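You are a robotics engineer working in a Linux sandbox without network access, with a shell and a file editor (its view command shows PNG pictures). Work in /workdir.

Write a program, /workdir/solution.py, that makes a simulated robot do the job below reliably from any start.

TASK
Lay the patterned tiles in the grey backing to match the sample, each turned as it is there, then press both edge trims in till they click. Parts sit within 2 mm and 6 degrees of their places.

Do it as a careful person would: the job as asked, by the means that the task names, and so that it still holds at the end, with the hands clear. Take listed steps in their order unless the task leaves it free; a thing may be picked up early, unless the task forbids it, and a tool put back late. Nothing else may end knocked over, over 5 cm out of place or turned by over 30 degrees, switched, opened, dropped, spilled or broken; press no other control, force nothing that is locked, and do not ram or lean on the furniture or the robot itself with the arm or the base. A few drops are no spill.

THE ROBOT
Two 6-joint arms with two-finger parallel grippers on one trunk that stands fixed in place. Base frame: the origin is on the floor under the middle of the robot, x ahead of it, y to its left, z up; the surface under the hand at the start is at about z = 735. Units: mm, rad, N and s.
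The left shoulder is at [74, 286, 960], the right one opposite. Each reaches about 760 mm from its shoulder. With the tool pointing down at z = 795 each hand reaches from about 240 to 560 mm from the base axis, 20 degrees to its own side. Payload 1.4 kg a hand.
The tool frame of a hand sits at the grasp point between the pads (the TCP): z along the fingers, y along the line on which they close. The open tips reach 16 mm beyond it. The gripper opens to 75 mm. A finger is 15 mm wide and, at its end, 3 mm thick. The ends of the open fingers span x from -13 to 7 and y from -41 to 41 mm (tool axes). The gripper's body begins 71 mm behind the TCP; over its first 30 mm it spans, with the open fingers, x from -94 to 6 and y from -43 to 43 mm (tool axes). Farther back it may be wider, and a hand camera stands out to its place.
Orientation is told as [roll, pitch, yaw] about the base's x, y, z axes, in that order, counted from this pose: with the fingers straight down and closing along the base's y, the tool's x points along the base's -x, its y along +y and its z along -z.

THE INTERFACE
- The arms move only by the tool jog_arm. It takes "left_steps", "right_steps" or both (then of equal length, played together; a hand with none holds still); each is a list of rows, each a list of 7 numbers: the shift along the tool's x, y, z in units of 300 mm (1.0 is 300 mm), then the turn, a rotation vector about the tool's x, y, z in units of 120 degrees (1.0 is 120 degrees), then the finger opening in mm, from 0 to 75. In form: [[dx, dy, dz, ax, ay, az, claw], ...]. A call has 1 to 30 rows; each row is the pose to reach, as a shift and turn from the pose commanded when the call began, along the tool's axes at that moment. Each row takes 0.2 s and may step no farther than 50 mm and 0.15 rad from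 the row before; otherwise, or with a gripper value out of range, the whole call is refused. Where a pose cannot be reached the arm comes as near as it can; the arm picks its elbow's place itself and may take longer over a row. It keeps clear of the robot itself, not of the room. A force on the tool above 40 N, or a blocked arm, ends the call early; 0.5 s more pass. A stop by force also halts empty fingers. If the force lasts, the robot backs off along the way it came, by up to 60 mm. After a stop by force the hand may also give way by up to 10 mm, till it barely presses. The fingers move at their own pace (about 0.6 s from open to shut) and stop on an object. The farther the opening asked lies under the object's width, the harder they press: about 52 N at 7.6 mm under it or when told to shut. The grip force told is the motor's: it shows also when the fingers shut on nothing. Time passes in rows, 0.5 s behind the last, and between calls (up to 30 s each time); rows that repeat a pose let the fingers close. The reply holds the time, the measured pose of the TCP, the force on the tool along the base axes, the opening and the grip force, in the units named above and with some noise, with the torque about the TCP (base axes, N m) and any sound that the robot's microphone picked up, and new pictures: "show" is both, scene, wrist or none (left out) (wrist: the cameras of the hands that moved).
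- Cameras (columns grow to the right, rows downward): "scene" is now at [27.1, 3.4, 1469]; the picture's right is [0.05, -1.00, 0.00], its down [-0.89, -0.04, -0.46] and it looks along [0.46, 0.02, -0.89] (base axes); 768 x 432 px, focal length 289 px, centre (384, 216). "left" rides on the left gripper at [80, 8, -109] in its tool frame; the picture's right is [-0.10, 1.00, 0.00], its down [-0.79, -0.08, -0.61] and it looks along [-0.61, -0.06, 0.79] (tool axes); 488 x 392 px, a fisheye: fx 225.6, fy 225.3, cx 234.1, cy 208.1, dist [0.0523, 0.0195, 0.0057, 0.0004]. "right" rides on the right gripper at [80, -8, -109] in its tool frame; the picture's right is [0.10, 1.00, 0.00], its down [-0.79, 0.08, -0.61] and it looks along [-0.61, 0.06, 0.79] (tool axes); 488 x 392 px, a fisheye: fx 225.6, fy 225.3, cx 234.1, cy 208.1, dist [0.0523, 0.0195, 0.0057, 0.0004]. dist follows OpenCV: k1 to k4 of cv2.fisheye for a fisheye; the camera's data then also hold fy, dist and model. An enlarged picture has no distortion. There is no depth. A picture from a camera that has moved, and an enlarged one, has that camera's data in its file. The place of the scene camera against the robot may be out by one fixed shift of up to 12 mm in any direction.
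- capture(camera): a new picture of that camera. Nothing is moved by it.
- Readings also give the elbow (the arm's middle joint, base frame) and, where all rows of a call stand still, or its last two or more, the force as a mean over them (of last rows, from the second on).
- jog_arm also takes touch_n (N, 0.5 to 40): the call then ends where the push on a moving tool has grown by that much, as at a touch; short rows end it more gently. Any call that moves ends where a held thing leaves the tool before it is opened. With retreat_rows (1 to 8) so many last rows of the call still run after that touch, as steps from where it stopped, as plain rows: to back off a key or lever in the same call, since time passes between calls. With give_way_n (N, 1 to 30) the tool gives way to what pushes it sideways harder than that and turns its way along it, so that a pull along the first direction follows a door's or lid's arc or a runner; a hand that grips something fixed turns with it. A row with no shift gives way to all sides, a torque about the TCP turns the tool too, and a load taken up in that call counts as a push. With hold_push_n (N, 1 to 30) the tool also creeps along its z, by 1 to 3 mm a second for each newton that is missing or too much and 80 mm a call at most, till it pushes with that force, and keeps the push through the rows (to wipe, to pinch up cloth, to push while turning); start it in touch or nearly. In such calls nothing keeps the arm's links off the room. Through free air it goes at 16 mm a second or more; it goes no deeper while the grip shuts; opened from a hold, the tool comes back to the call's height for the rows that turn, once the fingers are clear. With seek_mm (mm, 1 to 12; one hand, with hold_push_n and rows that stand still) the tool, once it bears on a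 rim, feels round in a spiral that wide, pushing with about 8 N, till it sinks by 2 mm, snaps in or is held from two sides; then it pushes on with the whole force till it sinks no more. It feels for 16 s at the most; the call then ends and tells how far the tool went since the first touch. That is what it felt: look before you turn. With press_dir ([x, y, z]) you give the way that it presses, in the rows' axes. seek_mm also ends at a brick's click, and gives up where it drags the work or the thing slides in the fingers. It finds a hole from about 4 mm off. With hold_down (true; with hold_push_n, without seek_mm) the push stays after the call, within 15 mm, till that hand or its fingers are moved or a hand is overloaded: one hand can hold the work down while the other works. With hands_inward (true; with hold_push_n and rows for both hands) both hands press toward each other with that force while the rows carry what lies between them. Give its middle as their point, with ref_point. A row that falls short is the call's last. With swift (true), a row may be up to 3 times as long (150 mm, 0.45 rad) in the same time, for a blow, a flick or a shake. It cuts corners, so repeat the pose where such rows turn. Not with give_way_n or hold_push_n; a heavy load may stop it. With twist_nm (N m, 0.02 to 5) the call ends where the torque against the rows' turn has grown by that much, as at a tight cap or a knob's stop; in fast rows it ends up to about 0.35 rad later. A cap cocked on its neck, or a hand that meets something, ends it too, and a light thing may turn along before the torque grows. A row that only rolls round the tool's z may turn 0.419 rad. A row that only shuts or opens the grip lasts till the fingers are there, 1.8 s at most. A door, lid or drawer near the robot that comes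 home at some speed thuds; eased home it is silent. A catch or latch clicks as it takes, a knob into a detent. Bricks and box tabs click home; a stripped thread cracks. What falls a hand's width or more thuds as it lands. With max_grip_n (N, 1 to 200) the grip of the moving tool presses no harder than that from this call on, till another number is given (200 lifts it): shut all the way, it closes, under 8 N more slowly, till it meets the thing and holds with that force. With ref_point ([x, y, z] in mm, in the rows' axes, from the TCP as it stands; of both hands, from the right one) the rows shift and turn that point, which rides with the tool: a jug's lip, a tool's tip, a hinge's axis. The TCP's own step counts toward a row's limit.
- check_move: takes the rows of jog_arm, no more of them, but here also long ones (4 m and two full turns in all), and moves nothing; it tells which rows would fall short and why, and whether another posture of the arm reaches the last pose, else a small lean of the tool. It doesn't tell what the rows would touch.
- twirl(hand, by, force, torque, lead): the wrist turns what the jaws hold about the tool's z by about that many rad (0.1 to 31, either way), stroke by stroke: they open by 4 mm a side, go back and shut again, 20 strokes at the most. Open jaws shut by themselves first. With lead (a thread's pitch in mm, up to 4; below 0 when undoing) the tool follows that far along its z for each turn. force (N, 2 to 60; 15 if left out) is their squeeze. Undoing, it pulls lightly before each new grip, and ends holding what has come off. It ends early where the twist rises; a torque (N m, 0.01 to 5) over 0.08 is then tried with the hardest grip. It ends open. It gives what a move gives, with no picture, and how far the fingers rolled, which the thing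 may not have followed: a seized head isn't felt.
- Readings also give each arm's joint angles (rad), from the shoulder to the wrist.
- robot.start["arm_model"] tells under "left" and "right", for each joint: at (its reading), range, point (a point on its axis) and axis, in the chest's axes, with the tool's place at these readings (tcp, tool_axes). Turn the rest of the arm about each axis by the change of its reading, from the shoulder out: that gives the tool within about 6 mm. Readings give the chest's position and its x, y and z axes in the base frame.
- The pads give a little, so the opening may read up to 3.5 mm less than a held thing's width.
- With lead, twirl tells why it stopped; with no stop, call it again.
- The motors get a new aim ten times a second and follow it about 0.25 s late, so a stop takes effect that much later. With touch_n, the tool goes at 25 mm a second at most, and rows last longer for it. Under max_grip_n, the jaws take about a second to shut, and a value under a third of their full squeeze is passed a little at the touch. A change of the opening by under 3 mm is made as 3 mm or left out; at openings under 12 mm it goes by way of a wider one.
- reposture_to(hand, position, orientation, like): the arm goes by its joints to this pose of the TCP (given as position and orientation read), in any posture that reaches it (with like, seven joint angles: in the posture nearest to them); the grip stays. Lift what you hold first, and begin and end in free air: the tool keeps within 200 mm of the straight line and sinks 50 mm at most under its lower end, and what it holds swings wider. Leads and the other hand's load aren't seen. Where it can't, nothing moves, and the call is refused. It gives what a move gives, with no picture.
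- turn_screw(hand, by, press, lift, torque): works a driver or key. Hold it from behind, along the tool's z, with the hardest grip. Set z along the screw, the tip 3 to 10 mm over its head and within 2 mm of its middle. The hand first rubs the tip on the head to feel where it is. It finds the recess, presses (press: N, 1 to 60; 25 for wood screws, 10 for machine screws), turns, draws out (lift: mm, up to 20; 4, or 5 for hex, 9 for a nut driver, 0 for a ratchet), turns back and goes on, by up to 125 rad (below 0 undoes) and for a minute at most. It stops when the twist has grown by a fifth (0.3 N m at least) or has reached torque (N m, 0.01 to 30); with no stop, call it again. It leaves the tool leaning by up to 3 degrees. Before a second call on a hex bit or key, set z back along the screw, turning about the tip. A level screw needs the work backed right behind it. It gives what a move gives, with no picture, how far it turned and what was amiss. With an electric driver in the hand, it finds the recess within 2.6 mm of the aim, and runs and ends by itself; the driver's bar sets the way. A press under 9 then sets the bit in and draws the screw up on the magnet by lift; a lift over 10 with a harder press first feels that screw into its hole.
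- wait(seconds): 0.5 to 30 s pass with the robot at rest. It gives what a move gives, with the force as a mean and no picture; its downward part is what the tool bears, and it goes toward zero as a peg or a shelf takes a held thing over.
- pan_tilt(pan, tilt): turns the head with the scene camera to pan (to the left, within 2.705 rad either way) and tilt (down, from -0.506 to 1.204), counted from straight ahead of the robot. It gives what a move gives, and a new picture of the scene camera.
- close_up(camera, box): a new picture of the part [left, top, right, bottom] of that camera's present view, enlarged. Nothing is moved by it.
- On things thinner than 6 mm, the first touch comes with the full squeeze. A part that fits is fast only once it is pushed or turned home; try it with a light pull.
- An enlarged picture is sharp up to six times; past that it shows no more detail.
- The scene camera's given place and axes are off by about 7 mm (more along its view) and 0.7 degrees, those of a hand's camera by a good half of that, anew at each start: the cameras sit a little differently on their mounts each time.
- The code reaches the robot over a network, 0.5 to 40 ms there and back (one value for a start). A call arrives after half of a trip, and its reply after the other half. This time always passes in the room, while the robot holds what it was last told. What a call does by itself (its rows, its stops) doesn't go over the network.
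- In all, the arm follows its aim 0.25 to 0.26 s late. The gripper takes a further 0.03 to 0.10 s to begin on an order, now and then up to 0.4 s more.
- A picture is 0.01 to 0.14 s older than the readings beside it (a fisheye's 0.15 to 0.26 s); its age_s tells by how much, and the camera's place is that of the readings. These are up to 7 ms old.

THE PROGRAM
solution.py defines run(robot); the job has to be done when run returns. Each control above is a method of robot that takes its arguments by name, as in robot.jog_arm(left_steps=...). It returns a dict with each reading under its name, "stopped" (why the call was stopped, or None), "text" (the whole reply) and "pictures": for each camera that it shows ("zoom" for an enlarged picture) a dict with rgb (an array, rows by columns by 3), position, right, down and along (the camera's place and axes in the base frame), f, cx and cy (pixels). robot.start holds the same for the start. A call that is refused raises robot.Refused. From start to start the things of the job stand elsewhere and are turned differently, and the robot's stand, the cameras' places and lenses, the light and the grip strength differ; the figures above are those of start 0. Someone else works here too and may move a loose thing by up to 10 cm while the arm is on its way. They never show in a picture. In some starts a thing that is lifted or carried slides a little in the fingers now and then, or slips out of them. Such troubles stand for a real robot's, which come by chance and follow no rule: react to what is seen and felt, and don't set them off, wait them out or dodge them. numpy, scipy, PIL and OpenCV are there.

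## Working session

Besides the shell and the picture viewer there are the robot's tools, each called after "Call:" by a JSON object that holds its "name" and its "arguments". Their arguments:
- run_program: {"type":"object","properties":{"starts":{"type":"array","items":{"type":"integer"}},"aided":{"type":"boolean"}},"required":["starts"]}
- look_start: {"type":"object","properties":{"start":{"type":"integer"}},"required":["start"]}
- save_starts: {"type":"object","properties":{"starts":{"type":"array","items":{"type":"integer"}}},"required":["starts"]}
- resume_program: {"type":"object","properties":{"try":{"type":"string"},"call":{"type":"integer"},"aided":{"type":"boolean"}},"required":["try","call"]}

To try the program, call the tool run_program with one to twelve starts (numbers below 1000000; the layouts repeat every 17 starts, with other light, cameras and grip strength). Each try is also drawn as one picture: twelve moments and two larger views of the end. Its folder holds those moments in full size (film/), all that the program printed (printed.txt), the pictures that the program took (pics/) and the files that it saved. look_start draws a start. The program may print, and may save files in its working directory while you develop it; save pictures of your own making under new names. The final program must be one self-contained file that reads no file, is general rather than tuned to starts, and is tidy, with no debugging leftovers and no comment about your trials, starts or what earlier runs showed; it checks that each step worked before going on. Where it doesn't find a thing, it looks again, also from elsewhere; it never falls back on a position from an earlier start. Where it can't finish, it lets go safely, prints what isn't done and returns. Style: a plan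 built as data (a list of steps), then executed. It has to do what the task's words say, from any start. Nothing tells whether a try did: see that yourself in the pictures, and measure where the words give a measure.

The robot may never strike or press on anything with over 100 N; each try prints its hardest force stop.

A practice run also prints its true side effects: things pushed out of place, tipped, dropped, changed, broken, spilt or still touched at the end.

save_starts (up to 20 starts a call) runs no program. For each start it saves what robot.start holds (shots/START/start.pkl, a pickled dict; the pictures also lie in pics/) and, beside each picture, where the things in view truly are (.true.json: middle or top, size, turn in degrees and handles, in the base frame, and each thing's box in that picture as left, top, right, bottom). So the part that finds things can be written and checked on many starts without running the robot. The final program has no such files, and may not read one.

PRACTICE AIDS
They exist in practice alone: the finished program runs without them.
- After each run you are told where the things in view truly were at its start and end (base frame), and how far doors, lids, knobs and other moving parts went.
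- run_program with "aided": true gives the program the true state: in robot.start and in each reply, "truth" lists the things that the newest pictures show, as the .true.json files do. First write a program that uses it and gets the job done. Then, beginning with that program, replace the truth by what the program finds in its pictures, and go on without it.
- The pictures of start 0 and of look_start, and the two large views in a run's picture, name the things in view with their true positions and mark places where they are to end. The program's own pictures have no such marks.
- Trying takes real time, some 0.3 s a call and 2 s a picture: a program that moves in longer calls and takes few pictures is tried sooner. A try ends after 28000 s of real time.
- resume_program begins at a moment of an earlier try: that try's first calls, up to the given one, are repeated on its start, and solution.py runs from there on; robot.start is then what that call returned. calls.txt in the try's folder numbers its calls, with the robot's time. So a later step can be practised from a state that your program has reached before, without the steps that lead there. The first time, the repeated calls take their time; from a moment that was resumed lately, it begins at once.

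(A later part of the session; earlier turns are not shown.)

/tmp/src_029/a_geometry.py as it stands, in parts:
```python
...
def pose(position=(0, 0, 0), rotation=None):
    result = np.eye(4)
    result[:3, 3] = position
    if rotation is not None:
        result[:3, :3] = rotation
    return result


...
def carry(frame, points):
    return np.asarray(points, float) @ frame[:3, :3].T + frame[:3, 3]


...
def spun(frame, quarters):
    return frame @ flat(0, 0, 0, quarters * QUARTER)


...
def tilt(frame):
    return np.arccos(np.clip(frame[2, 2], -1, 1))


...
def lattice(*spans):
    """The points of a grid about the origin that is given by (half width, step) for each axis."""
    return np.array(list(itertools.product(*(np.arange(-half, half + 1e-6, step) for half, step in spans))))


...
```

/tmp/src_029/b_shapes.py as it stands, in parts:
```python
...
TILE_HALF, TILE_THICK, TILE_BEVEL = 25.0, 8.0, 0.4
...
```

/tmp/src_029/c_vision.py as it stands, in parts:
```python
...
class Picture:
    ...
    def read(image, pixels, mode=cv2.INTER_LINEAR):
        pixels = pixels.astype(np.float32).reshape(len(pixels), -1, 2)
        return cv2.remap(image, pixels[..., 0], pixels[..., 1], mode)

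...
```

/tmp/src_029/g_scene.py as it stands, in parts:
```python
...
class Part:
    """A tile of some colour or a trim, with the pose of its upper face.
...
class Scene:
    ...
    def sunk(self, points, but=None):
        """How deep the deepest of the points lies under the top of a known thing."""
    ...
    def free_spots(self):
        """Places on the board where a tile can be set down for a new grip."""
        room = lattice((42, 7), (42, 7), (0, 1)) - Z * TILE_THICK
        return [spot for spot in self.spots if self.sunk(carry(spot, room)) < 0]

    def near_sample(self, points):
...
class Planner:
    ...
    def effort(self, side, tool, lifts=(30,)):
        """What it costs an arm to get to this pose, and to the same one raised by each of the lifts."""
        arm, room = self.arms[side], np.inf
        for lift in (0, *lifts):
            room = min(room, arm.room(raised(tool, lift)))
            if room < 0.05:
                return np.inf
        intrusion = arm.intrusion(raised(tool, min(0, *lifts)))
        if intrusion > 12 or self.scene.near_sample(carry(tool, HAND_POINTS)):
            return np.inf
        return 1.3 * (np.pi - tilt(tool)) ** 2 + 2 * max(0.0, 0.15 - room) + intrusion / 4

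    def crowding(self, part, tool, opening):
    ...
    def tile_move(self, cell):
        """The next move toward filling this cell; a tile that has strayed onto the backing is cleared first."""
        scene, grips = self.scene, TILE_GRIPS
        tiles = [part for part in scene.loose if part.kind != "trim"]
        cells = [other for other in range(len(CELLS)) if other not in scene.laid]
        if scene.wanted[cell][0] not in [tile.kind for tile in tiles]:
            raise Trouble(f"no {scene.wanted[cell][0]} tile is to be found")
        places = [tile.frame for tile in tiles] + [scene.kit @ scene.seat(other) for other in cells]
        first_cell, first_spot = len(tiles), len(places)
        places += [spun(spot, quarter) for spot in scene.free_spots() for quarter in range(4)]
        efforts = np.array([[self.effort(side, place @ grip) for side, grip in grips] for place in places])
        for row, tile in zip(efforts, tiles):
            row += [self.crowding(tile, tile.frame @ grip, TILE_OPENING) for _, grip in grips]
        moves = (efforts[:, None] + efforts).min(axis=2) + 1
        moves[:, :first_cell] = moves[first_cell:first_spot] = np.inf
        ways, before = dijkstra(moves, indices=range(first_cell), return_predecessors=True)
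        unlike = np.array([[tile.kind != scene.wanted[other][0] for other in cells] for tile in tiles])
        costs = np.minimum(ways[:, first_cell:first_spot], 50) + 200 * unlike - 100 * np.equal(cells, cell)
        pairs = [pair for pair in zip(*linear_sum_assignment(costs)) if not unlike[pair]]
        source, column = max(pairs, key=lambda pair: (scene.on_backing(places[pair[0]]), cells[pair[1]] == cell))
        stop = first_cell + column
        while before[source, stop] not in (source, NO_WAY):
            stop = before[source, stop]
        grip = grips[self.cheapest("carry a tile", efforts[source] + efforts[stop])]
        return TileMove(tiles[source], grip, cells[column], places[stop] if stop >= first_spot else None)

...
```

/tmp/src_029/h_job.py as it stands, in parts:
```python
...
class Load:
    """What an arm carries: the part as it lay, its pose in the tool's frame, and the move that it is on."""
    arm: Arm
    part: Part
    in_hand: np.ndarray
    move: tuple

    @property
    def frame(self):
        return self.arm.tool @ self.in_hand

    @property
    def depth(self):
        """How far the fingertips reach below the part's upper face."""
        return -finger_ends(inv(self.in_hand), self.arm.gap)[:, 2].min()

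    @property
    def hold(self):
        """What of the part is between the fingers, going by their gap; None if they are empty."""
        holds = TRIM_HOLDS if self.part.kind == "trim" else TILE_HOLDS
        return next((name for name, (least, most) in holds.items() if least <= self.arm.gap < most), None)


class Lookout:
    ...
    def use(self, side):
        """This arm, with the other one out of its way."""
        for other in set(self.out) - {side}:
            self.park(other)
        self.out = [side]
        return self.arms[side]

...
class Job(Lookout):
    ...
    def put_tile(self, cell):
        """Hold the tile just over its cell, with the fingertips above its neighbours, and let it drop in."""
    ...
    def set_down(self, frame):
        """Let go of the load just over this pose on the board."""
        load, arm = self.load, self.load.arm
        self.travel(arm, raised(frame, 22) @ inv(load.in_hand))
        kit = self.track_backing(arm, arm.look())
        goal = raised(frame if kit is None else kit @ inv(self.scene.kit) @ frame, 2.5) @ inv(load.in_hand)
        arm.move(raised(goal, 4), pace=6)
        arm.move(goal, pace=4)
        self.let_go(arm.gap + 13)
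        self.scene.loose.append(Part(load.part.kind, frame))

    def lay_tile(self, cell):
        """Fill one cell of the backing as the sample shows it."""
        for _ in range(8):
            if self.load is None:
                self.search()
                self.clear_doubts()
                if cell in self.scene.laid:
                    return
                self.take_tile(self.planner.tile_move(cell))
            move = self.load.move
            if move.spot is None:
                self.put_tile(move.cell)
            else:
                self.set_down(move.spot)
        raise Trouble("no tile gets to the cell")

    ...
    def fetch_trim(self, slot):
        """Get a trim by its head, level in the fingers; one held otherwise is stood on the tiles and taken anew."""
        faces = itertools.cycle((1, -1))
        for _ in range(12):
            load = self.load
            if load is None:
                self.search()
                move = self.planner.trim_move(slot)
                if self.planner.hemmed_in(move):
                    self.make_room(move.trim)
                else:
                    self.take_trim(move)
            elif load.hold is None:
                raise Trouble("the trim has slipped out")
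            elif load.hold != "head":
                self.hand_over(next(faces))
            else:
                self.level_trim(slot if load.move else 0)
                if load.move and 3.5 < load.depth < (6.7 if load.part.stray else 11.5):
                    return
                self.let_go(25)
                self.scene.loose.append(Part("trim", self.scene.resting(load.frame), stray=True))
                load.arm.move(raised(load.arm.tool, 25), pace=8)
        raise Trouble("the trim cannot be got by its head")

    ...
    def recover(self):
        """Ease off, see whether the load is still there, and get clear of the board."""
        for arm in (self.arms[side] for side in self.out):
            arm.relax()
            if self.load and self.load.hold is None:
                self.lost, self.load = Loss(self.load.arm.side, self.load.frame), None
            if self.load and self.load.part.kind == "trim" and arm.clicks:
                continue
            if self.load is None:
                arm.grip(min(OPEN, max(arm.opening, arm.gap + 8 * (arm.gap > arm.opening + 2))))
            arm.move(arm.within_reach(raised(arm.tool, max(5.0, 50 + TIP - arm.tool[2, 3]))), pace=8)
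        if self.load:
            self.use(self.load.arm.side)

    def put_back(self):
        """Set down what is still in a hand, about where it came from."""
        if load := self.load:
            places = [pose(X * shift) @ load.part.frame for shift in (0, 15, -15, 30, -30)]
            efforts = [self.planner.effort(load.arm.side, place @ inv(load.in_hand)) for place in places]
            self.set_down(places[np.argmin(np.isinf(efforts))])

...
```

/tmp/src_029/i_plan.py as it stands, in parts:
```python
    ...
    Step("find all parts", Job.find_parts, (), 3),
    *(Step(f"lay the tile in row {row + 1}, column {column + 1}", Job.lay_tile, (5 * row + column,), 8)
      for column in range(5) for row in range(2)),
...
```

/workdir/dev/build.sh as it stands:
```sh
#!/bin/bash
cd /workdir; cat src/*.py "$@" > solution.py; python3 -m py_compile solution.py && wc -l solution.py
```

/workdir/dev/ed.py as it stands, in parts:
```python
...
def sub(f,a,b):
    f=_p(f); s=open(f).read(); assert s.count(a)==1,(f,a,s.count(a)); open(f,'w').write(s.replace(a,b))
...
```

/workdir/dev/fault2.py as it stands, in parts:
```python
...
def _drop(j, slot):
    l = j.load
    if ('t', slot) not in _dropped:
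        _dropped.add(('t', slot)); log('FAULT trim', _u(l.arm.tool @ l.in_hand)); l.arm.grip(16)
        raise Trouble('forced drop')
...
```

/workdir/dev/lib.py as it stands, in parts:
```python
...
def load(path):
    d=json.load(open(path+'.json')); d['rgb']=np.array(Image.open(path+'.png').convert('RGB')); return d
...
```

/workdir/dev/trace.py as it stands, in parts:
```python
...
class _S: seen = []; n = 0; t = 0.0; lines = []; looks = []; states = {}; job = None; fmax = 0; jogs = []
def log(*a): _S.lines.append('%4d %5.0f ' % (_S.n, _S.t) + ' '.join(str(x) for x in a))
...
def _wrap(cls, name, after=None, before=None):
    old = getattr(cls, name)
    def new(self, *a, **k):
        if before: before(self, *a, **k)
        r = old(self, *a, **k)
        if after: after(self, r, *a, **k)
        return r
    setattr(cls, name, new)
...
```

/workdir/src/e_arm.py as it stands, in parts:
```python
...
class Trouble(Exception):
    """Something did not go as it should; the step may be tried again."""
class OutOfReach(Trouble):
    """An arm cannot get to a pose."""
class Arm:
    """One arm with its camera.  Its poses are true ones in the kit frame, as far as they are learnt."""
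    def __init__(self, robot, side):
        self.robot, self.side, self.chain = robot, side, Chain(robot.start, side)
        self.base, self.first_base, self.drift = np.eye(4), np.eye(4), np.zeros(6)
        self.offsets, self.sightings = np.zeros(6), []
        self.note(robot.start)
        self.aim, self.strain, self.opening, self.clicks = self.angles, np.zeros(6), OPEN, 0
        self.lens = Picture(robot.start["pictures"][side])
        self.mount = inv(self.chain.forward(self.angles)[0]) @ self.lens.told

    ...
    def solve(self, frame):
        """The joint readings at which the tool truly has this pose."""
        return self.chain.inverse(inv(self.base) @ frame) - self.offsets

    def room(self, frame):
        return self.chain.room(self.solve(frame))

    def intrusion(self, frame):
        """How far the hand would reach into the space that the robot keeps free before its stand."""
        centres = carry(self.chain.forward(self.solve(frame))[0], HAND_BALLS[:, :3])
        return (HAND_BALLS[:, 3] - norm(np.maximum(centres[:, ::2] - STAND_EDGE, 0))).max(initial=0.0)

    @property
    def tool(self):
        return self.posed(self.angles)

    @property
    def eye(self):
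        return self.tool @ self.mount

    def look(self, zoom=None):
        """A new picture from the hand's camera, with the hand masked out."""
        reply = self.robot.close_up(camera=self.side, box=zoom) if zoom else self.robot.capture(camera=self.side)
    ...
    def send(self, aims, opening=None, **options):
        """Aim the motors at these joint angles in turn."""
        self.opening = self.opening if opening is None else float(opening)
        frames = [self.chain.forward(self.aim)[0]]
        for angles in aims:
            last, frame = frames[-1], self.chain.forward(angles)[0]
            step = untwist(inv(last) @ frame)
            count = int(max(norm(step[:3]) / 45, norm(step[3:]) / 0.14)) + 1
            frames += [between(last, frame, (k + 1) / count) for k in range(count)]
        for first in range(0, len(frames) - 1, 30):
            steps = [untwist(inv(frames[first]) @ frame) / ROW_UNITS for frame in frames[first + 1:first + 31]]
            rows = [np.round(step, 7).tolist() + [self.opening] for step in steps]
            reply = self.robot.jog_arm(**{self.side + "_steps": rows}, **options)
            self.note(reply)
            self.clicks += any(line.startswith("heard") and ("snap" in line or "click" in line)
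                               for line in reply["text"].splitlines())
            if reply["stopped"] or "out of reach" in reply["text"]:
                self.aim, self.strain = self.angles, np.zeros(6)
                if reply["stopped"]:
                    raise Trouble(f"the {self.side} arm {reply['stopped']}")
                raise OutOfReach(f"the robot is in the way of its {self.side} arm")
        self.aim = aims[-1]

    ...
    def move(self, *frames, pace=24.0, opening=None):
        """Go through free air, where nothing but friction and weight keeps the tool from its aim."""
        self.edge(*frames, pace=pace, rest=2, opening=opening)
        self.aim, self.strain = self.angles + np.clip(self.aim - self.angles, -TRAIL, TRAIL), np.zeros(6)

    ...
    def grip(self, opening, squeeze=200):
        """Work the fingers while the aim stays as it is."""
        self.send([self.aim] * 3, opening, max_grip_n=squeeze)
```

```bash
cd /workdir; cat > /tmp/e18.py <<'E'
exec(open('dev/ed.py').read())
sub('e_arm.py','''        self.offsets, self.sightings = np.zeros(6), []
''','''        self.offsets, self.sightings, self.barred = np.zeros(6), [], []
''')
sub('e_arm.py','''    @property
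    def tool(self):
''','''    def is_barred(self, frame):
        """Whether the robot has already kept the arm from a pose much like this one."""
        return any(np.abs(self.solve(frame) - angles).max() < 0.2 for angles in self.barred)

    @property
    def tool(self):
''')
sub('e_arm.py','''                raise OutOfReach(f"the robot is in the way of its {self.side} arm")
''','''                self.barred.append(aims[-1])
                raise OutOfReach(f"the robot is in the way of its {self.side} arm")
''')
sub('g_scene.py','''        return 1.3 * (np.pi - tilt(tool)) ** 2 + 2 * max(0.0, 0.15 - room) + intrusion / 4
''','''        return 1.3 * (np.pi - tilt(tool)) ** 2 + 2 * max(0.0, 0.15 - room) + intrusion / 4 + 4 * arm.is_barred(tool)
''')
sub('h_job.py','''    """What an arm carries: the part as it lay, its pose in the tool's frame, and the move that it is on."""
    arm: Arm
    part: Part
    in_hand: np.ndarray
    move: tuple
''','''    """What an arm carries: the part as it lay, its pose in the tool's frame, its move and how often that failed."""
    arm: Arm
    part: Part
    in_hand: np.ndarray
    move: tuple
    setbacks: int = 0
''')
sub('h_job.py','''        self.scene.loose.append(Part(load.part.kind, frame))
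''','''        self.scene.loose.append(Part(load.part.kind, frame, True, load.part.lying))
''')
sub('h_job.py','''            if move.spot is None:
                self.put_tile(move.cell)
''','''            if self.load.setbacks > 2:
                self.put_back()
            elif move.spot is None:
                self.put_tile(move.cell)
''')
sub('h_job.py','''            elif load.hold != "head":
''','''            elif load.setbacks > 3:
                self.put_back()
            elif load.hold != "head":
''')
sub('h_job.py','''        if self.load:
            self.use(self.load.arm.side)
''','''        if self.load:
            self.load.setbacks += 1
            self.use(self.load.arm.side)
''')
sub('i_plan.py','''Job.lay_tile, (5 * row + column,), 8)''','''Job.lay_tile, (5 * row + column,), 10)''')
E
python3 /tmp/e18.py; cat dev/fault2.py; cat dev/fault3.py; cat dev/lg.sh
```

```text
_rng = None; _dropped = set()
def _seed(j):
    global _rng
    if _rng is None: _rng = np.random.default_rng(int(abs(j.arms['left'].robot.start['left_position'][0]) * 1000 + abs(j.arms['right'].robot.start['right_position'][1]) * 10))
    return _rng
def _tile(j, cell):
    l = j.load; r = _seed(j)
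    if cell not in _dropped and r.random() < 0.7:
        _dropped.add(cell)
        end = raised(j.scene.kit @ j.scene.seat(cell), 22) @ inv(l.in_hand); rise = raised(l.arm.tool, max(0.0, CLEAR + TIP - l.arm.tool[2, 3])); over = raised(end, max(0.0, CLEAR + TIP - end[2, 3]))
        share = r.uniform(0, 1); a, b = l.arm.solve(rise), l.arm.solve(over)
        goal = pose(rise[:3, 3] + share * (over[:3, 3] - rise[:3, 3]), l.arm.posed(a + share * (b - a))[:3, :3])
        j.travel(l.arm, l.arm.within_reach(goal)); log('FAULT tile', l.part.kind, _u(l.arm.tool @ l.in_hand)); l.arm.grip(58)
        raise Trouble('forced drop')
_wrap(Job, 'put_tile', None, _tile)
def _drop(j, slot):
    l = j.load
    if ('t', slot) not in _dropped:
        _dropped.add(('t', slot)); log('FAULT trim', _u(l.arm.tool @ l.in_hand)); l.arm.grip(16)
        raise Trouble('forced drop')
_wrap(Job, 'level_trim', None, _drop)
def print(*a):
    log('!!', *a)
    if 'forced' not in str(a[0]): builtins.print('%d' % _S.n, str(a[0])[:110] if 'Traceback' not in str(a[0]) else a[0])

_rng = None; _dropped = set()
def _seed(j):
    global _rng
    if _rng is None: _rng = np.random.default_rng(int(abs(j.arms['left'].robot.start['left_position'][0]) * 1000 + abs(j.arms['right'].robot.start['right_position'][1]) * 10) + SALT)
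    return _rng
SALT = 0
def _drop(j, slot):
    l = j.load; r = _seed(j); key = len(j.scene.slotted)
    if key not in _dropped:
        _dropped.add(key)
        end = raised(j.scene.kit @ beside(slot, l.frame), 16); share = r.uniform(0, 1)
        goal = between(l.frame, end, share); goal[2, 3] = max(goal[2, 3], 42)
        for roll in r.choice([-1, 1]) * np.array([ROLL, -ROLL, 0]):
            tool = goal @ pose(rotation=turn(Y * roll * DEG)) @ inv(l.in_hand)
            if l.arm.room(tool) > 0.03: break
        j.travel(l.arm, tool, pace=9); log('FAULT trim', _u(l.frame)); l.arm.grip(18); l.arm.grip(0)
        raise Trouble('forced drop')
ROLL = 12
_wrap(Job, 'level_trim', None, _drop)
def print(*a):
    log('!!', *a)
    if 'forced' not in str(a[0]): builtins.print('%d' % _S.n, str(a[0])[:110] if 'Traceback' not in str(a[0]) else a[0])
#!/bin/bash
# lg.sh run from to
grep -v 'jog.*\[".* joints allow[^"]*"\]$' /workdir/runs/$1/log.txt | awk -v a=${2:-0} -v b=${3:-99999} '$1>=a && $1<=b' | sed -e 's/  */ /g' -e 's/\[ /[/g' -e 's/ \]/]/g' | cut -c1-${4:-170}
```

```bash
cd /workdir; cat > dev/fault4.py <<'E'

_once = {}
Arm.intrusion = lambda a, f: 0.0
def _stuck(key):
    def before(j, n):
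        if n == key[1] and _once.setdefault(key, j.load) is j.load: raise Trouble('forced setback')
    return before
_wrap(Job, 'put_tile', None, _stuck(('tile', 6)))
_wrap(Job, 'enter_slot', None, _stuck(('trim', 1)))
_wrap(Job, 'put_back', lambda j, r: log('  PUT BACK'))
def print(*a):
    log('!!', *a)
    if 'forced' not in str(a[0]): builtins.print('%d' % _S.n, str(a[0])[:110] if 'Traceback' not in str(a[0]) else a[0])
E
dev/build.sh dev/trace.py dev/fault4.py
```

```text
2193 solution.py
```

Call:
{"name": "run_program", "arguments": {"starts": [3002,120,132,122], "aided": true}}

```text
start 3002: the program ran to its end; ended at 690 s after 542 calls; force stops 0; side effects: none; picture: runs/033_start3002/film.png
truly, at the start (base frame, mm): yellow patterned tile middle [335.0, -100.0, 759.0], turned 87.0 degrees; blue patterned tile middle [245.0, 350.0, 759.0], turned -93.0 degrees; green patterned tile middle [290.0, 440.0, 759.0], turned 177.0 degrees; blue patterned tile middle [290.0, -190.0, 759.0], turned -177.0 degrees; yellow patterned tile middle [335.0, 350.0, 759.0], turned -90.0 degrees; blue patterned tile middle [245.0, -100.0, 759.0], turned 3.0 degrees; yellow patterned tile middle [380.0, -190.0, 759.0], turned -93.0 degrees; green patterned tile middle [425.0, -100.0, 759.0], turned -180.0 degrees; yellow patterned tile middle [425.0, 350.0, 759.0], turned 93.0 degrees; blue patterned tile middle [380.0, 440.0, 759.0], turned 90.0 degrees; aluminium edge trim middle [445.0, 125.0, 757.0], turned -90.0 degrees; aluminium edge trim middle [490.0, 125.0, 757.0], turned -90.0 degrees; grey tile backing middle [315.0, 125.0, 758.0], turned -90.0 degrees; tiling kit board middle [415.0, 125.0, 745.0], turned -90.0 degrees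; finished border sample middle [610.0, 125.0, 830.0], turned -90.0 degrees
truly, at the end (base frame, mm): yellow patterned tile middle [288.0, 71.0, 769.0], turned 90.0 degrees; blue patterned tile middle [343.0, 179.0, 769.0], turned -90.0 degrees; green patterned tile middle [342.0, 125.0, 769.0], turned -90.0 degrees; blue patterned tile middle [288.0, 17.0, 769.0], turned 180.0 degrees; yellow patterned tile middle [289.0, 180.0, 769.0], turned 180.0 degrees; blue patterned tile middle [288.0, 233.0, 769.0], turned 90.0 degrees; yellow patterned tile middle [342.0, 17.0, 769.0], turned -90.0 degrees; green patterned tile middle [288.0, 125.0, 769.0], turned 90.0 degrees; yellow patterned tile middle [343.0, 233.0, 769.0], turned 0.0 degrees; blue patterned tile middle [342.0, 71.0, 769.0], turned 0.0 degrees; aluminium edge trim middle [251.0, 125.0, 769.0], turned -90.0 degrees; aluminium edge trim middle [379.0, 125.0, 769.0], turned -90.0 degrees; orange work t-shirt middle [310.0, -504.0, 776.0], its own corners (two of the hem, then the upper outer ends) [[174.0, -460.0, 737.0], [310.0, -486.0, 736.0], [224.0, -581.0, 738.0], [240.0, -425.0, 736.0]], the middle of its top edge [449.0, -513.0, 744.0], 13% lying open; grey tile backing middle [315.0, 125.0, 758.0], turned -90.0 degrees; tiling kit board middle [415.0, 125.0, 745.0], turned -90.0 degrees
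298 lay the tile in row 1, column 5: the robot is in the way of its left arm
542 The tiles are laid and both trims have clicked home.

start 120: the program ran to its end; ended at 624 s after 448 calls; force stops 0; side effects: none; picture: runs/033_start120/film.png
truly, at the start (base frame, mm): yellow patterned tile middle [385.0, -150.0, 759.0], turned 87.0 degrees; blue patterned tile middle [295.0, 300.0, 759.0], turned -93.0 degrees; green patterned tile middle [340.0, 390.0, 759.0], turned 177.0 degrees; blue patterned tile middle [340.0, -240.0, 759.0], turned -177.0 degrees; yellow patterned tile middle [385.0, 300.0, 759.0], turned -90.0 degrees; blue patterned tile middle [295.0, -150.0, 759.0], turned 3.0 degrees; yellow patterned tile middle [430.0, -240.0, 759.0], turned -93.0 degrees; green patterned tile middle [475.0, -150.0, 759.0], turned 180.0 degrees; yellow patterned tile middle [475.0, 300.0, 759.0], turned 93.0 degrees; blue patterned tile middle [430.0, 390.0, 759.0], turned 90.0 degrees; aluminium edge trim middle [223.0, -37.0, 757.0], turned -94.0 degrees; aluminium edge trim middle [554.0, -101.0, 757.0], turned 79.0 degrees; grey tile backing middle [365.0, 75.0, 758.0], turned -90.0 degrees; tiling kit board middle [465.0, 75.0, 745.0], turned -90.0 degrees; finished border sample middle [660.0, 75.0, 830.0], turned -90.0 degrees; orange work t-shirt middle [360.0, -554.0, 776.0], its own corners (two of the hem, then the upper outer ends) [[224.0, -510.0, 737.0], [360.0, -536.0, 736.0], [274.0, -631.0, 738.0], [290.0, -475.0, 736.0]], the middle of its top edge [499.0, -563.0, 744.0], 13% lying open
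truly, at the end (base frame, mm): yellow patterned tile middle [338.0, 21.0, 769.0], turned 90.0 degrees; blue patterned tile middle [338.0, 183.0, 769.0], turned 90.0 degrees; green patterned tile middle [392.0, 75.0, 769.0], turned -91.0 degrees; blue patterned tile middle [338.0, -33.0, 769.0], turned -180.0 degrees; yellow patterned tile middle [392.0, 183.0, 769.0], turned 0.0 degrees; blue patterned tile middle [392.0, 21.0, 769.0], turned 0.0 degrees; yellow patterned tile middle [392.0, -33.0, 769.0], turned -90.0 degrees; green patterned tile middle [338.0, 75.0, 769.0], turned 90.0 degrees; yellow patterned tile middle [338.0, 129.0, 769.0], turned 180.0 degrees; blue patterned tile middle [392.0, 128.0, 769.0], turned -90.0 degrees; aluminium edge trim middle [223.0, -37.0, 757.0], turned -94.0 degrees; aluminium edge trim middle [554.0, -101.0, 757.0], turned 79.0 degrees; orange work t-shirt middle [360.0, -554.0, 776.0], its own corners (two of the hem, then the upper outer ends) [[224.0, -510.0, 737.0], [360.0, -536.0, 736.0], [274.0, -631.0, 738.0], [290.0, -475.0, 736.0]], the middle of its top edge [499.0, -563.0, 744.0], 13% lying open
372 press the near trim into its slot: the robot is in the way of its left arm
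380 press the near trim into its slot: the robot is in the way of its right arm
388 press the near trim into its slot: the robot is in the way of its left arm
396 press the near trim into its slot: the robot is in the way of its right arm
404 press the near trim into its slot: the robot is in the way of its left arm
410 press the near trim into its slot: the robot is in the way of its right arm
414 press the near trim into its slot: the robot is in the way of its right arm
420 press the near trim into its slot: the robot is in the way of its left arm
428 press the near trim into its slot: the robot is in the way of its right arm
434 press the near trim into its slot: the robot is in the way of its left arm
440 press the near trim into its slot: the robot is in the way of its right arm
444 press the near trim into its slot: the robot is in the way of its right arm
448 Not done: press the near trim into its slot; make the near trim click; press the far trim into its slot; make

start 132: the program ran to its end; ended at 790 s after 607 calls; force stops 0; side effects: none; picture: runs/033_start132/film.png
truly, at the start (base frame, mm): yellow patterned tile middle [335.0, -100.0, 759.0], turned 87.0 degrees; blue patterned tile middle [245.0, 350.0, 759.0], turned -93.0 degrees; green patterned tile middle [290.0, 440.0, 759.0], turned 177.0 degrees; blue patterned tile middle [290.0, -190.0, 759.0], turned -177.0 degrees; yellow patterned tile middle [335.0, 350.0, 759.0], turned -90.0 degrees; blue patterned tile middle [245.0, -100.0, 759.0], turned 3.0 degrees; yellow patterned tile middle [380.0, -190.0, 759.0], turned -93.0 degrees; green patterned tile middle [425.0, -100.0, 759.0], turned -180.0 degrees; yellow patterned tile middle [425.0, 350.0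, 759.0], turned 93.0 degrees; blue patterned tile middle [380.0, 440.0, 759.0], turned 90.0 degrees; aluminium edge trim middle [445.0, 125.0, 757.0], turned -90.0 degrees; aluminium edge trim middle [490.0, 125.0, 757.0], turned -90.0 degrees; grey tile backing middle [315.0, 125.0, 758.0], turned -90.0 degrees; tiling kit board middle [415.0, 125.0, 745.0], turned -90.0 degrees; finished border sample middle [610.0, 125.0, 830.0], turned -90.0 degrees; orange work t-shirt middle [310.0, -504.0, 776.0], its own corners (two of the hem, then the upper outer ends) [[174.0, -460.0, 737.0], [310.0, -486.0, 736.0], [224.0, -581.0, 738.0], [240.0, -425.0, 736.0]], the middle of its top edge [449.0, -513.0, 744.0], 13% lying open
truly, at the end (base frame, mm): yellow patterned tile middle [289.0, 71.0, 769.0], turned 90.0 degrees; blue patterned tile middle [342.0, 179.0, 769.0], turned -90.0 degrees; green patterned tile middle [342.0, 125.0, 769.0], turned -90.0 degrees; blue patterned tile middle [289.0, 17.0, 769.0], turned 180.0 degrees; yellow patterned tile middle [289.0, 179.0, 769.0], turned 180.0 degrees; blue patterned tile middle [342.0, 71.0, 769.0], turned 0.0 degrees; yellow patterned tile middle [342.0, 17.0, 769.0], turned -90.0 degrees; green patterned tile middle [288.0, 125.0, 769.0], turned 90.0 degrees; yellow patterned tile middle [342.0, 233.0, 769.0], turned 0.0 degrees; blue patterned tile middle [288.0, 234.0, 769.0], turned 90.0 degrees; aluminium edge trim middle [251.0, 125.0, 769.0], turned -90.0 degrees; aluminium edge trim middle [379.0, 125.0, 769.0], turned -90.0 degrees; orange work t-shirt middle [310.0, -504.0, 776.0], its own corners (two of the hem, then the upper outer ends) [[174.0, -460.0, 737.0], [310.0, -486.0, 736.0], [224.0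, -581.0, 738.0], [240.0, -425.0, 736.0]], the middle of its top edge [449.0, -513.0, 744.0], 13% lying open; grey tile backing middle [315.0, 125.0, 758.0], turned -90.0 degrees; tiling kit board middle [415.0, 125.0, 745.0], turned -90.0 degrees
410 press the far trim into its slot: the left arm stopped in row 15 (left hand): the held thing left the tool; th
425 press the far trim into its slot: the trim is not standing
607 The tiles are laid and both trims have clicked home.

start 122: the program ran to its end; ended at 731 s after 605 calls; force stops 0; side effects: none; picture: runs/033_start122/film.png
truly, at the start (base frame, mm): yellow patterned tile middle [485.0, -100.0, 759.0], turned 87.0 degrees; blue patterned tile middle [395.0, 350.0, 759.0], turned -93.0 degrees; green patterned tile middle [440.0, 440.0, 759.0], turned 177.0 degrees; blue patterned tile middle [440.0, -190.0, 759.0], turned -177.0 degrees; yellow patterned tile middle [485.0, 350.0, 759.0], turned -90.0 degrees; blue patterned tile middle [395.0, -100.0, 759.0], turned 3.0 degrees; yellow patterned tile middle [530.0, -190.0, 759.0], turned -93.0 degrees; green patterned tile middle [575.0, -100.0, 759.0], turned -180.0 degrees; yellow patterned tile middle [575.0, 350.0, 759.0], turned 93.0 degrees; blue patterned tile middle [530.0, 440.0, 759.0], turned 90.0 degrees; aluminium edge trim middle [595.0, 125.0, 757.0], turned -90.0 degrees; aluminium edge trim middle [659.0, 100.0, 757.0], turned -89.0 degrees; grey tile backing middle [465.0, 125.0, 758.0], turned -90.0 degrees; tiling kit board middle [565.0, 125.0, 745.0], turned -90.0 degrees; finished border sample middle [760.0, 125.0, 830.0], turned -90.0 degrees
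truly, at the end (base frame, mm): yellow patterned tile middle [438.0, 71.0, 769.0], turned 90.0 degrees; blue patterned tile middle [492.0, 179.0, 769.0], turned -90.0 degrees; green patterned tile middle [438.0, 125.0, 769.0], turned 90.0 degrees; blue patterned tile middle [438.0, 16.0, 769.0], turned -180.0 degrees; yellow patterned tile middle [492.0, 233.0, 769.0], turned 0.0 degrees; blue patterned tile middle [492.0, 71.0, 769.0], turned 0.0 degrees; yellow patterned tile middle [492.0, 16.0, 769.0], turned -90.0 degrees; green patterned tile middle [492.0, 125.0, 769.0], turned -90.0 degrees; yellow patterned tile middle [438.0, 179.0, 769.0], turned -180.0 degrees; blue patterned tile middle [438.0, 233.0, 769.0], turned 90.0 degrees; aluminium edge trim middle [401.0, 125.0, 769.0], turned -90.0 degrees; aluminium edge trim middle [530.0, 185.0, 775.0], turned -90.0 degrees; orange work t-shirt middle [460.0, -504.0, 776.0], its own corners (two of the hem, then the upper outer ends) [[324.0, -460.0, 737.0], [460.0, -486.0, 736.0], [374.0, -581.0, 738.0], [390.0, -425.0, 736.0]], the middle of its top edge [599.0, -513.0, 744.0], 13% lying open; grey tile backing middle [465.0, 125.0, 758.0], turned -90.0 degrees
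259 lay the tile in row 2, column 3: the left arm stopped in row 9 (left hand): the held thing left the tool; the 
583 press the far trim into its slot: the left arm does not reach that far
585 press the far trim into its slot: the left arm does not reach that far
587 press the far trim into its slot: the left arm does not reach that far
589 press the far trim into its slot: the left arm does not reach that far
591 press the far trim into its slot: the left arm does not reach that far
593 press the far trim into its slot: the left arm does not reach that far
595 press the far trim into its slot: the left arm does not reach that far
597 press the far trim into its slot: the left arm does not reach that far
599 put back what is held: the left arm does not reach that far
601 put back what is held: the left arm does not reach that far
603 put back what is held: the left arm does not reach that far
605 Not done: press the far trim into its slot; make the far trim click; check the finished panel
```

```bash
cd /workdir; dev/lg.sh 033_start122 470 610 150 | grep -v -E 'kit |jog' | head -50; echo; dev/lg.sh 033_start3002 285 335 150 | grep -v -E 'kit |miss|heldtile' | head -40; echo; dev/lg.sh 033_start120 360 450 200 | grep -E 'take|jog' | head -30
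```

```text
 477 580 levelled [0. 39.4 -9.8 -10.3 0.1] depth 11.1
 480 584 held trim 0.89 [0. 37.7 -9.8 -10.3 0.1]
 484 589 tongue -1 [-1. 131.9 4.6] held 11.1 far [-0.5 23.3] F [-1.3 0.1 -0.4] L [-0.7 -0.1 -2.4]
 486 590 tongue -1 [-4.9 130.7 1.5] held 8.2 far [-3.6 20.5] F [-0.8 0.9 -0.8] L [-1.2 2. -2.4]
 488 591 tongue -1 [-2.4 132.7 -1.7] held 4.8 far [-3. 17.] F [1.7 -1.1 -0.7] L [-1.4 2. -0.3]
 490 592 tongue -1 [-2.7 132.7 -2.9] held 3.7 far [-3.2 15.9] F [-1.4 -0.6 -0.3] L [-1.5 2.7 -3.]
 492 595 tongue -1 [-2.9 135.3 -4.1] held 1.0 far [-4.4 10.4] F [2.3 -0.6 -1.] L [-1.5 3.1 -1.6]
 494 597 tongue -1 [-3.5 135.4 -5.3] held -3.3 far [-2.9 0.4] F [0.9 -0.6 -0.2] L [-1.5 4. -1.1]
 495 599 TRUTH aluminium edge trim [401. 125. 771.] -90.0 1
 496 599 tongue -1 [-3.7 135.2 -6.2] held -5.7 far [-3.2 -4.8] F [0.9 -0.9 1.1] L [-2.5 4.6 -3.5]
 502 607 pushed; clicks 1
 503 608 let go
 504 610 STEP make the near trim click
 504 610 STEP press the far trim into its slot
 504 610 take trim [194. -25. 3.] left head 2 lean [-21.4 9.3] off 58
 507 615 trim 0.53 [0.1 0.8 0. -0. 0. -0.4]
 511 619 trim 0.65 [-1.8 -0.8 0. 0. 0. 0.1]
 515 624 close
 516 625 TRUTH aluminium edge trim [663. 100. 759.] -89.0 26
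 517 628 held gap 9.9 F [-0.6 0.6 -1.7]
 527 641 levelled [0.1 57. -4.1 -10.5 0.5] depth 5.5
 530 645 held trim 0.75 [0.1 58. -4.1 -10.5 0.5]
 530 645 !! press the far trim into its slot: forced setback
 530 645 recover
 546 662 levelled [0.1 58. -4.1 -10.8 0.7] depth 5.5
 549 666 held trim 0.71 [0.1 57.9 -4.1 -10.8 0.7]
 549 666 !! press the far trim into its slot: forced setback
 549 666 recover
 563 681 levelled [0.1 57.9 -4.1 -10.9 0.9] depth 5.6
 566 686 held trim 0.75 [0.1 58. -4.1 -10.9 0.9]
 566 686 !! press the far trim into its slot: forced setback
 566 686 recover
 578 699 levelled [0.1 58. -4.1 -11. 1.2] depth 5.6
 581 703 held trim 0.71 [0.1 58. -4.1 -11. 1.2]
 581 703 !! press the far trim into its slot: forced setback
 581 703 recover
 583 705 !! press the far trim into its slot: the left arm does not reach that far
 583 705 recover
 585 707 !! press the far trim into its slot: the left arm does not reach that far
 585 707 recover
 587 709 !! press the far trim into its slot: the left arm does not reach that far
 587 709 recover
 589 711 !! press the far trim into its slot: the left arm does not reach that far
 589 711 recover
 591 713 !! press the far trim into its slot: the left arm does not reach that far
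 591 713 recover
 593 715 !! press the far trim into its slot: the left arm does not reach that far
 593 715 recover
 595 717 !! press the far trim into its slot: the left arm does not reach that far
 595 717 recover

 291 378 TRUTH blue patterned tile [342. 179. 769.] -90.0 0
 291 378 let go
 295 381 tile 0.91 g3 0.58 [0.7 0.2 0.1 -0.1 -0.3 0.2] F [0.1 0.8 -0.1]
 295 381 STEP lay the tile in row 1, column 5
 295 381 take blue [-70. -224. 0.] left pitch 0 cell 4 False
 298 391 jog left F [-0.1 0.5 -0.3] gap 63.0 ["left hand out of reach, approached as far as the arm can: row 7 (row 7: the arm would meet the robot's 
 298 391 !! lay the tile in row 1, column 5: the robot is in the way of its left arm
 298 391 recover
 301 394 take blue [-70. -224. 0.] left pitch 0 cell 4 False
 303 400 tile 1.00 g3 0.58 [-2.2 -3.1 0.8 0.4 0.6 0.2] F [-0.7 -0.1 -0.2]
 306 403 tile 1.00 g3 0.58 [-0.4 0.1 0.1 -0.1 0.1 -0.1] F [0.2 -2.3 -0.8]
 312 408 tile 0.98 g3 0.58 [0. 0.5 0.1 -0.1 -0. 0.1] F [-0.4 0.5 0.3]
 317 412 tile 0.99 g3 0.58 [-0.4 1.3 0.1 0.1 -0. -0.3] F [-0.4 1.7 0.4]
 317 412 close
 319 416 held gap 49.2 F [0.5 0.5 -1.5]
 335 431 TRUTH blue patterned tile [288. 233. 769.] 90.0 0
 335 431 let go

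 369 452 take trim [-142. -111. 3.] left head -4 lean [0. 0.] off 44
 372 458 jog left F [0.2 0.1 -0.5] gap 25.2 ["left hand out of reach, approached as far as the arm can: row 1 (row 1: the arm would meet the robot's body; short by 4.0 mm and 0.0 rad)"]
 375 462 take trim [-141. -113. 3.] right head 176 lean [-0. -0.] off 44
 380 475 jog right F [0.1 -0.7 -0.4] gap 25.1 ["right hand out of reach, approached as far as the arm can: row 3 (row 3: the arm would meet the robot's body; short by 10.0 mm and 0.0 rad)"]
 383 479 take trim [-142. -112. 3.] left head -4 lean [0.7 9.9] off 38
 388 493 jog left F [0.2 1.3 1.3] gap 25.0 ["left hand out of reach, approached as far as the arm can: row 3 (row 3: the arm would meet the robot's body; short by 6.0 mm and 0.0 rad)"]
 391 497 take trim [-141. -112. 3.] right head 176 lean [-0.8 -9.9] off 38
 396 511 jog right F [1.6 0.1 0.1] gap 25.0 ["right hand out of reach, approached as far as the arm can: row 2 (row 2: the arm would meet the robot's body; short by 6.0 mm and 0.0 rad)"]
 399 515 take trim [-142. -112. 3.] left head -4 lean [1.5 19.5] off 39
 404 529 jog left F [-0.9 1.7 1.1] gap 24.8 ["left hand out of reach, approached as far as the arm can: row 4 (row 4: the arm would meet the robot's body; short by 3.0 mm and 0.0 rad)"]
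 407 533 take trim [-142. -111. 3.] right head 176 lean [-1.4 -19.5] off 39
 410 545 jog right F [-1.2 -0.1 0.8] gap 74.8 ["right hand out of reach, approached as far as the arm can: row 20 (row 20: the arm would meet the robot's body; short by 5.0 mm and 0.017 rad)"]
 413 549 take trim [-142. -111. 3.] right head 176 lean [-1.4 -19.5] off 59
 414 550 jog right F [0.3 1.4 -0.4] gap 74.8 ["right hand out of reach, approached as far as the arm can: row 1 (row 1: the arm would meet the robot's body; short by 7.0 mm and 0.017 rad)"]
 417 554 take trim [-142. -111. 3.] left head -4 lean [-8. 0.6] off 64
 420 565 jog left F [-1.2 0.4 -0.2] gap 74.9 ["left hand out of reach, approached as far as the arm can: row 21 (row 21: the arm would meet the robot's body; short by 14.0 mm and 0.052 rad)"]
 423 568 take trim [-142. -111. 3.] right head 176 lean [-1.4 -19.5] off 39
 428 582 jog right F [-1.6 -1.2 0.3] gap 25.0 ["right hand out of reach, approached as far as the arm can: row 2 (row 2: the arm would meet the robot's body; short by 6.0 mm and 0.0 rad)"]
 431 585 take trim [-142. -112. 3.] left head -4 lean [-7.1 10.5] off 58
 434 597 jog left F [0.4 1.1 1.] gap 74.9 ["left hand out of reach, approached as far as the arm can: row 23 (row 23: the arm would meet the robot's body; short by 8.0 mm and 0.035 rad)"]
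 437 600 take trim [-142. -112. 3.] right head 176 lean [-8.6 -9.3] off 58
 440 612 jog right F [0.9 0. 2.] gap 75.0 ["right hand out of reach, approached as far as the arm can: row 15 (row 15: the arm would meet the robot's body; short by 4.0 mm and 0.017 rad)"]
 443 615 take trim [-142. -112. 3.] right head 176 lean [-9.9 0.8] off 64
 444 617 jog right F [0.2 -1. 0.1] gap 75.0 ["right hand out of reach, approached as far as the arm can: row 1 (row 1: the arm would meet the robot's body; short by 3.0 mm and 0.017 rad)"]
 447 620 STEP take the hands away
```

```bash
cd /workdir; cat > /tmp/e19.py <<'E'
exec(open('dev/ed.py').read())
sub('h_job.py','''            elif load.setbacks > 3:
                self.put_back()
''','')
sub('h_job.py','''                if load.move and 3.5 < load.depth < (6.7 if load.part.stray else 11.5):
''','''                if load.move and load.setbacks < 4 and 3.5 < load.depth < (6.7 if load.part.stray else 11.5):
''')
sub('h_job.py','''        self.scene.loose.append(Part(load.part.kind, frame, True, load.part.lying))
''','''        self.scene.loose.append(Part(load.part.kind, frame))
''')
sub('h_job.py','''        """Set down what is still in a hand, about where it came from."""
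        if load := self.load:
            places = [pose(X * shift) @ load.part.frame for shift in (0, 15, -15, 30, -30)]
''','''        """Set down what is still in a hand: where it came from, or else on another place that the arm reaches."""
        if load := self.load:
            shifted = [pose(X * shift) @ load.part.frame for shift in (15, -15, 30, -30, -45, -60)]
            places = [load.part.frame] + (shifted if load.part.kind == "trim" else self.scene.free_spots())
''')
sub('g_scene.py','''        """Places on the board where a tile can be set down for a new grip."""
        room = lattice((42, 7), (42, 7), (0, 1)) - Z * TILE_THICK
        return [spot for spot in self.spots if self.sunk(carry(spot, room)) < 0]
''','''        """Poses on the board at which a tile can be set down for a new grip."""
        room = lattice((42, 7), (42, 7), (0, 1)) - Z * TILE_THICK
        return [spun(spot, quarter) for spot in self.spots if self.sunk(carry(spot, room)) < 0 for quarter in range(4)]
''')
sub('g_scene.py','''        places += [spun(spot, quarter) for spot in scene.free_spots() for quarter in range(4)]
''','''        places += scene.free_spots()
''')
E
python3 /tmp/e19.py; sed -i '/^Arm.intrusion/d' dev/fault4.py; python3 - <<'E'
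s=open('/workdir/dev/fault2.py').read()
a=s.index("def _drop(j, slot)"); b=s.index("def print(")
open('/workdir/dev/fault5.py','w').write((s[:a]+s[b:]).replace('0.7:','0.6:'))
E
dev/build.sh dev/trace.py dev/fault5.py dev/fault4.py; awk 'length>120' src/*.py
```

```text
2210 solution.py
```

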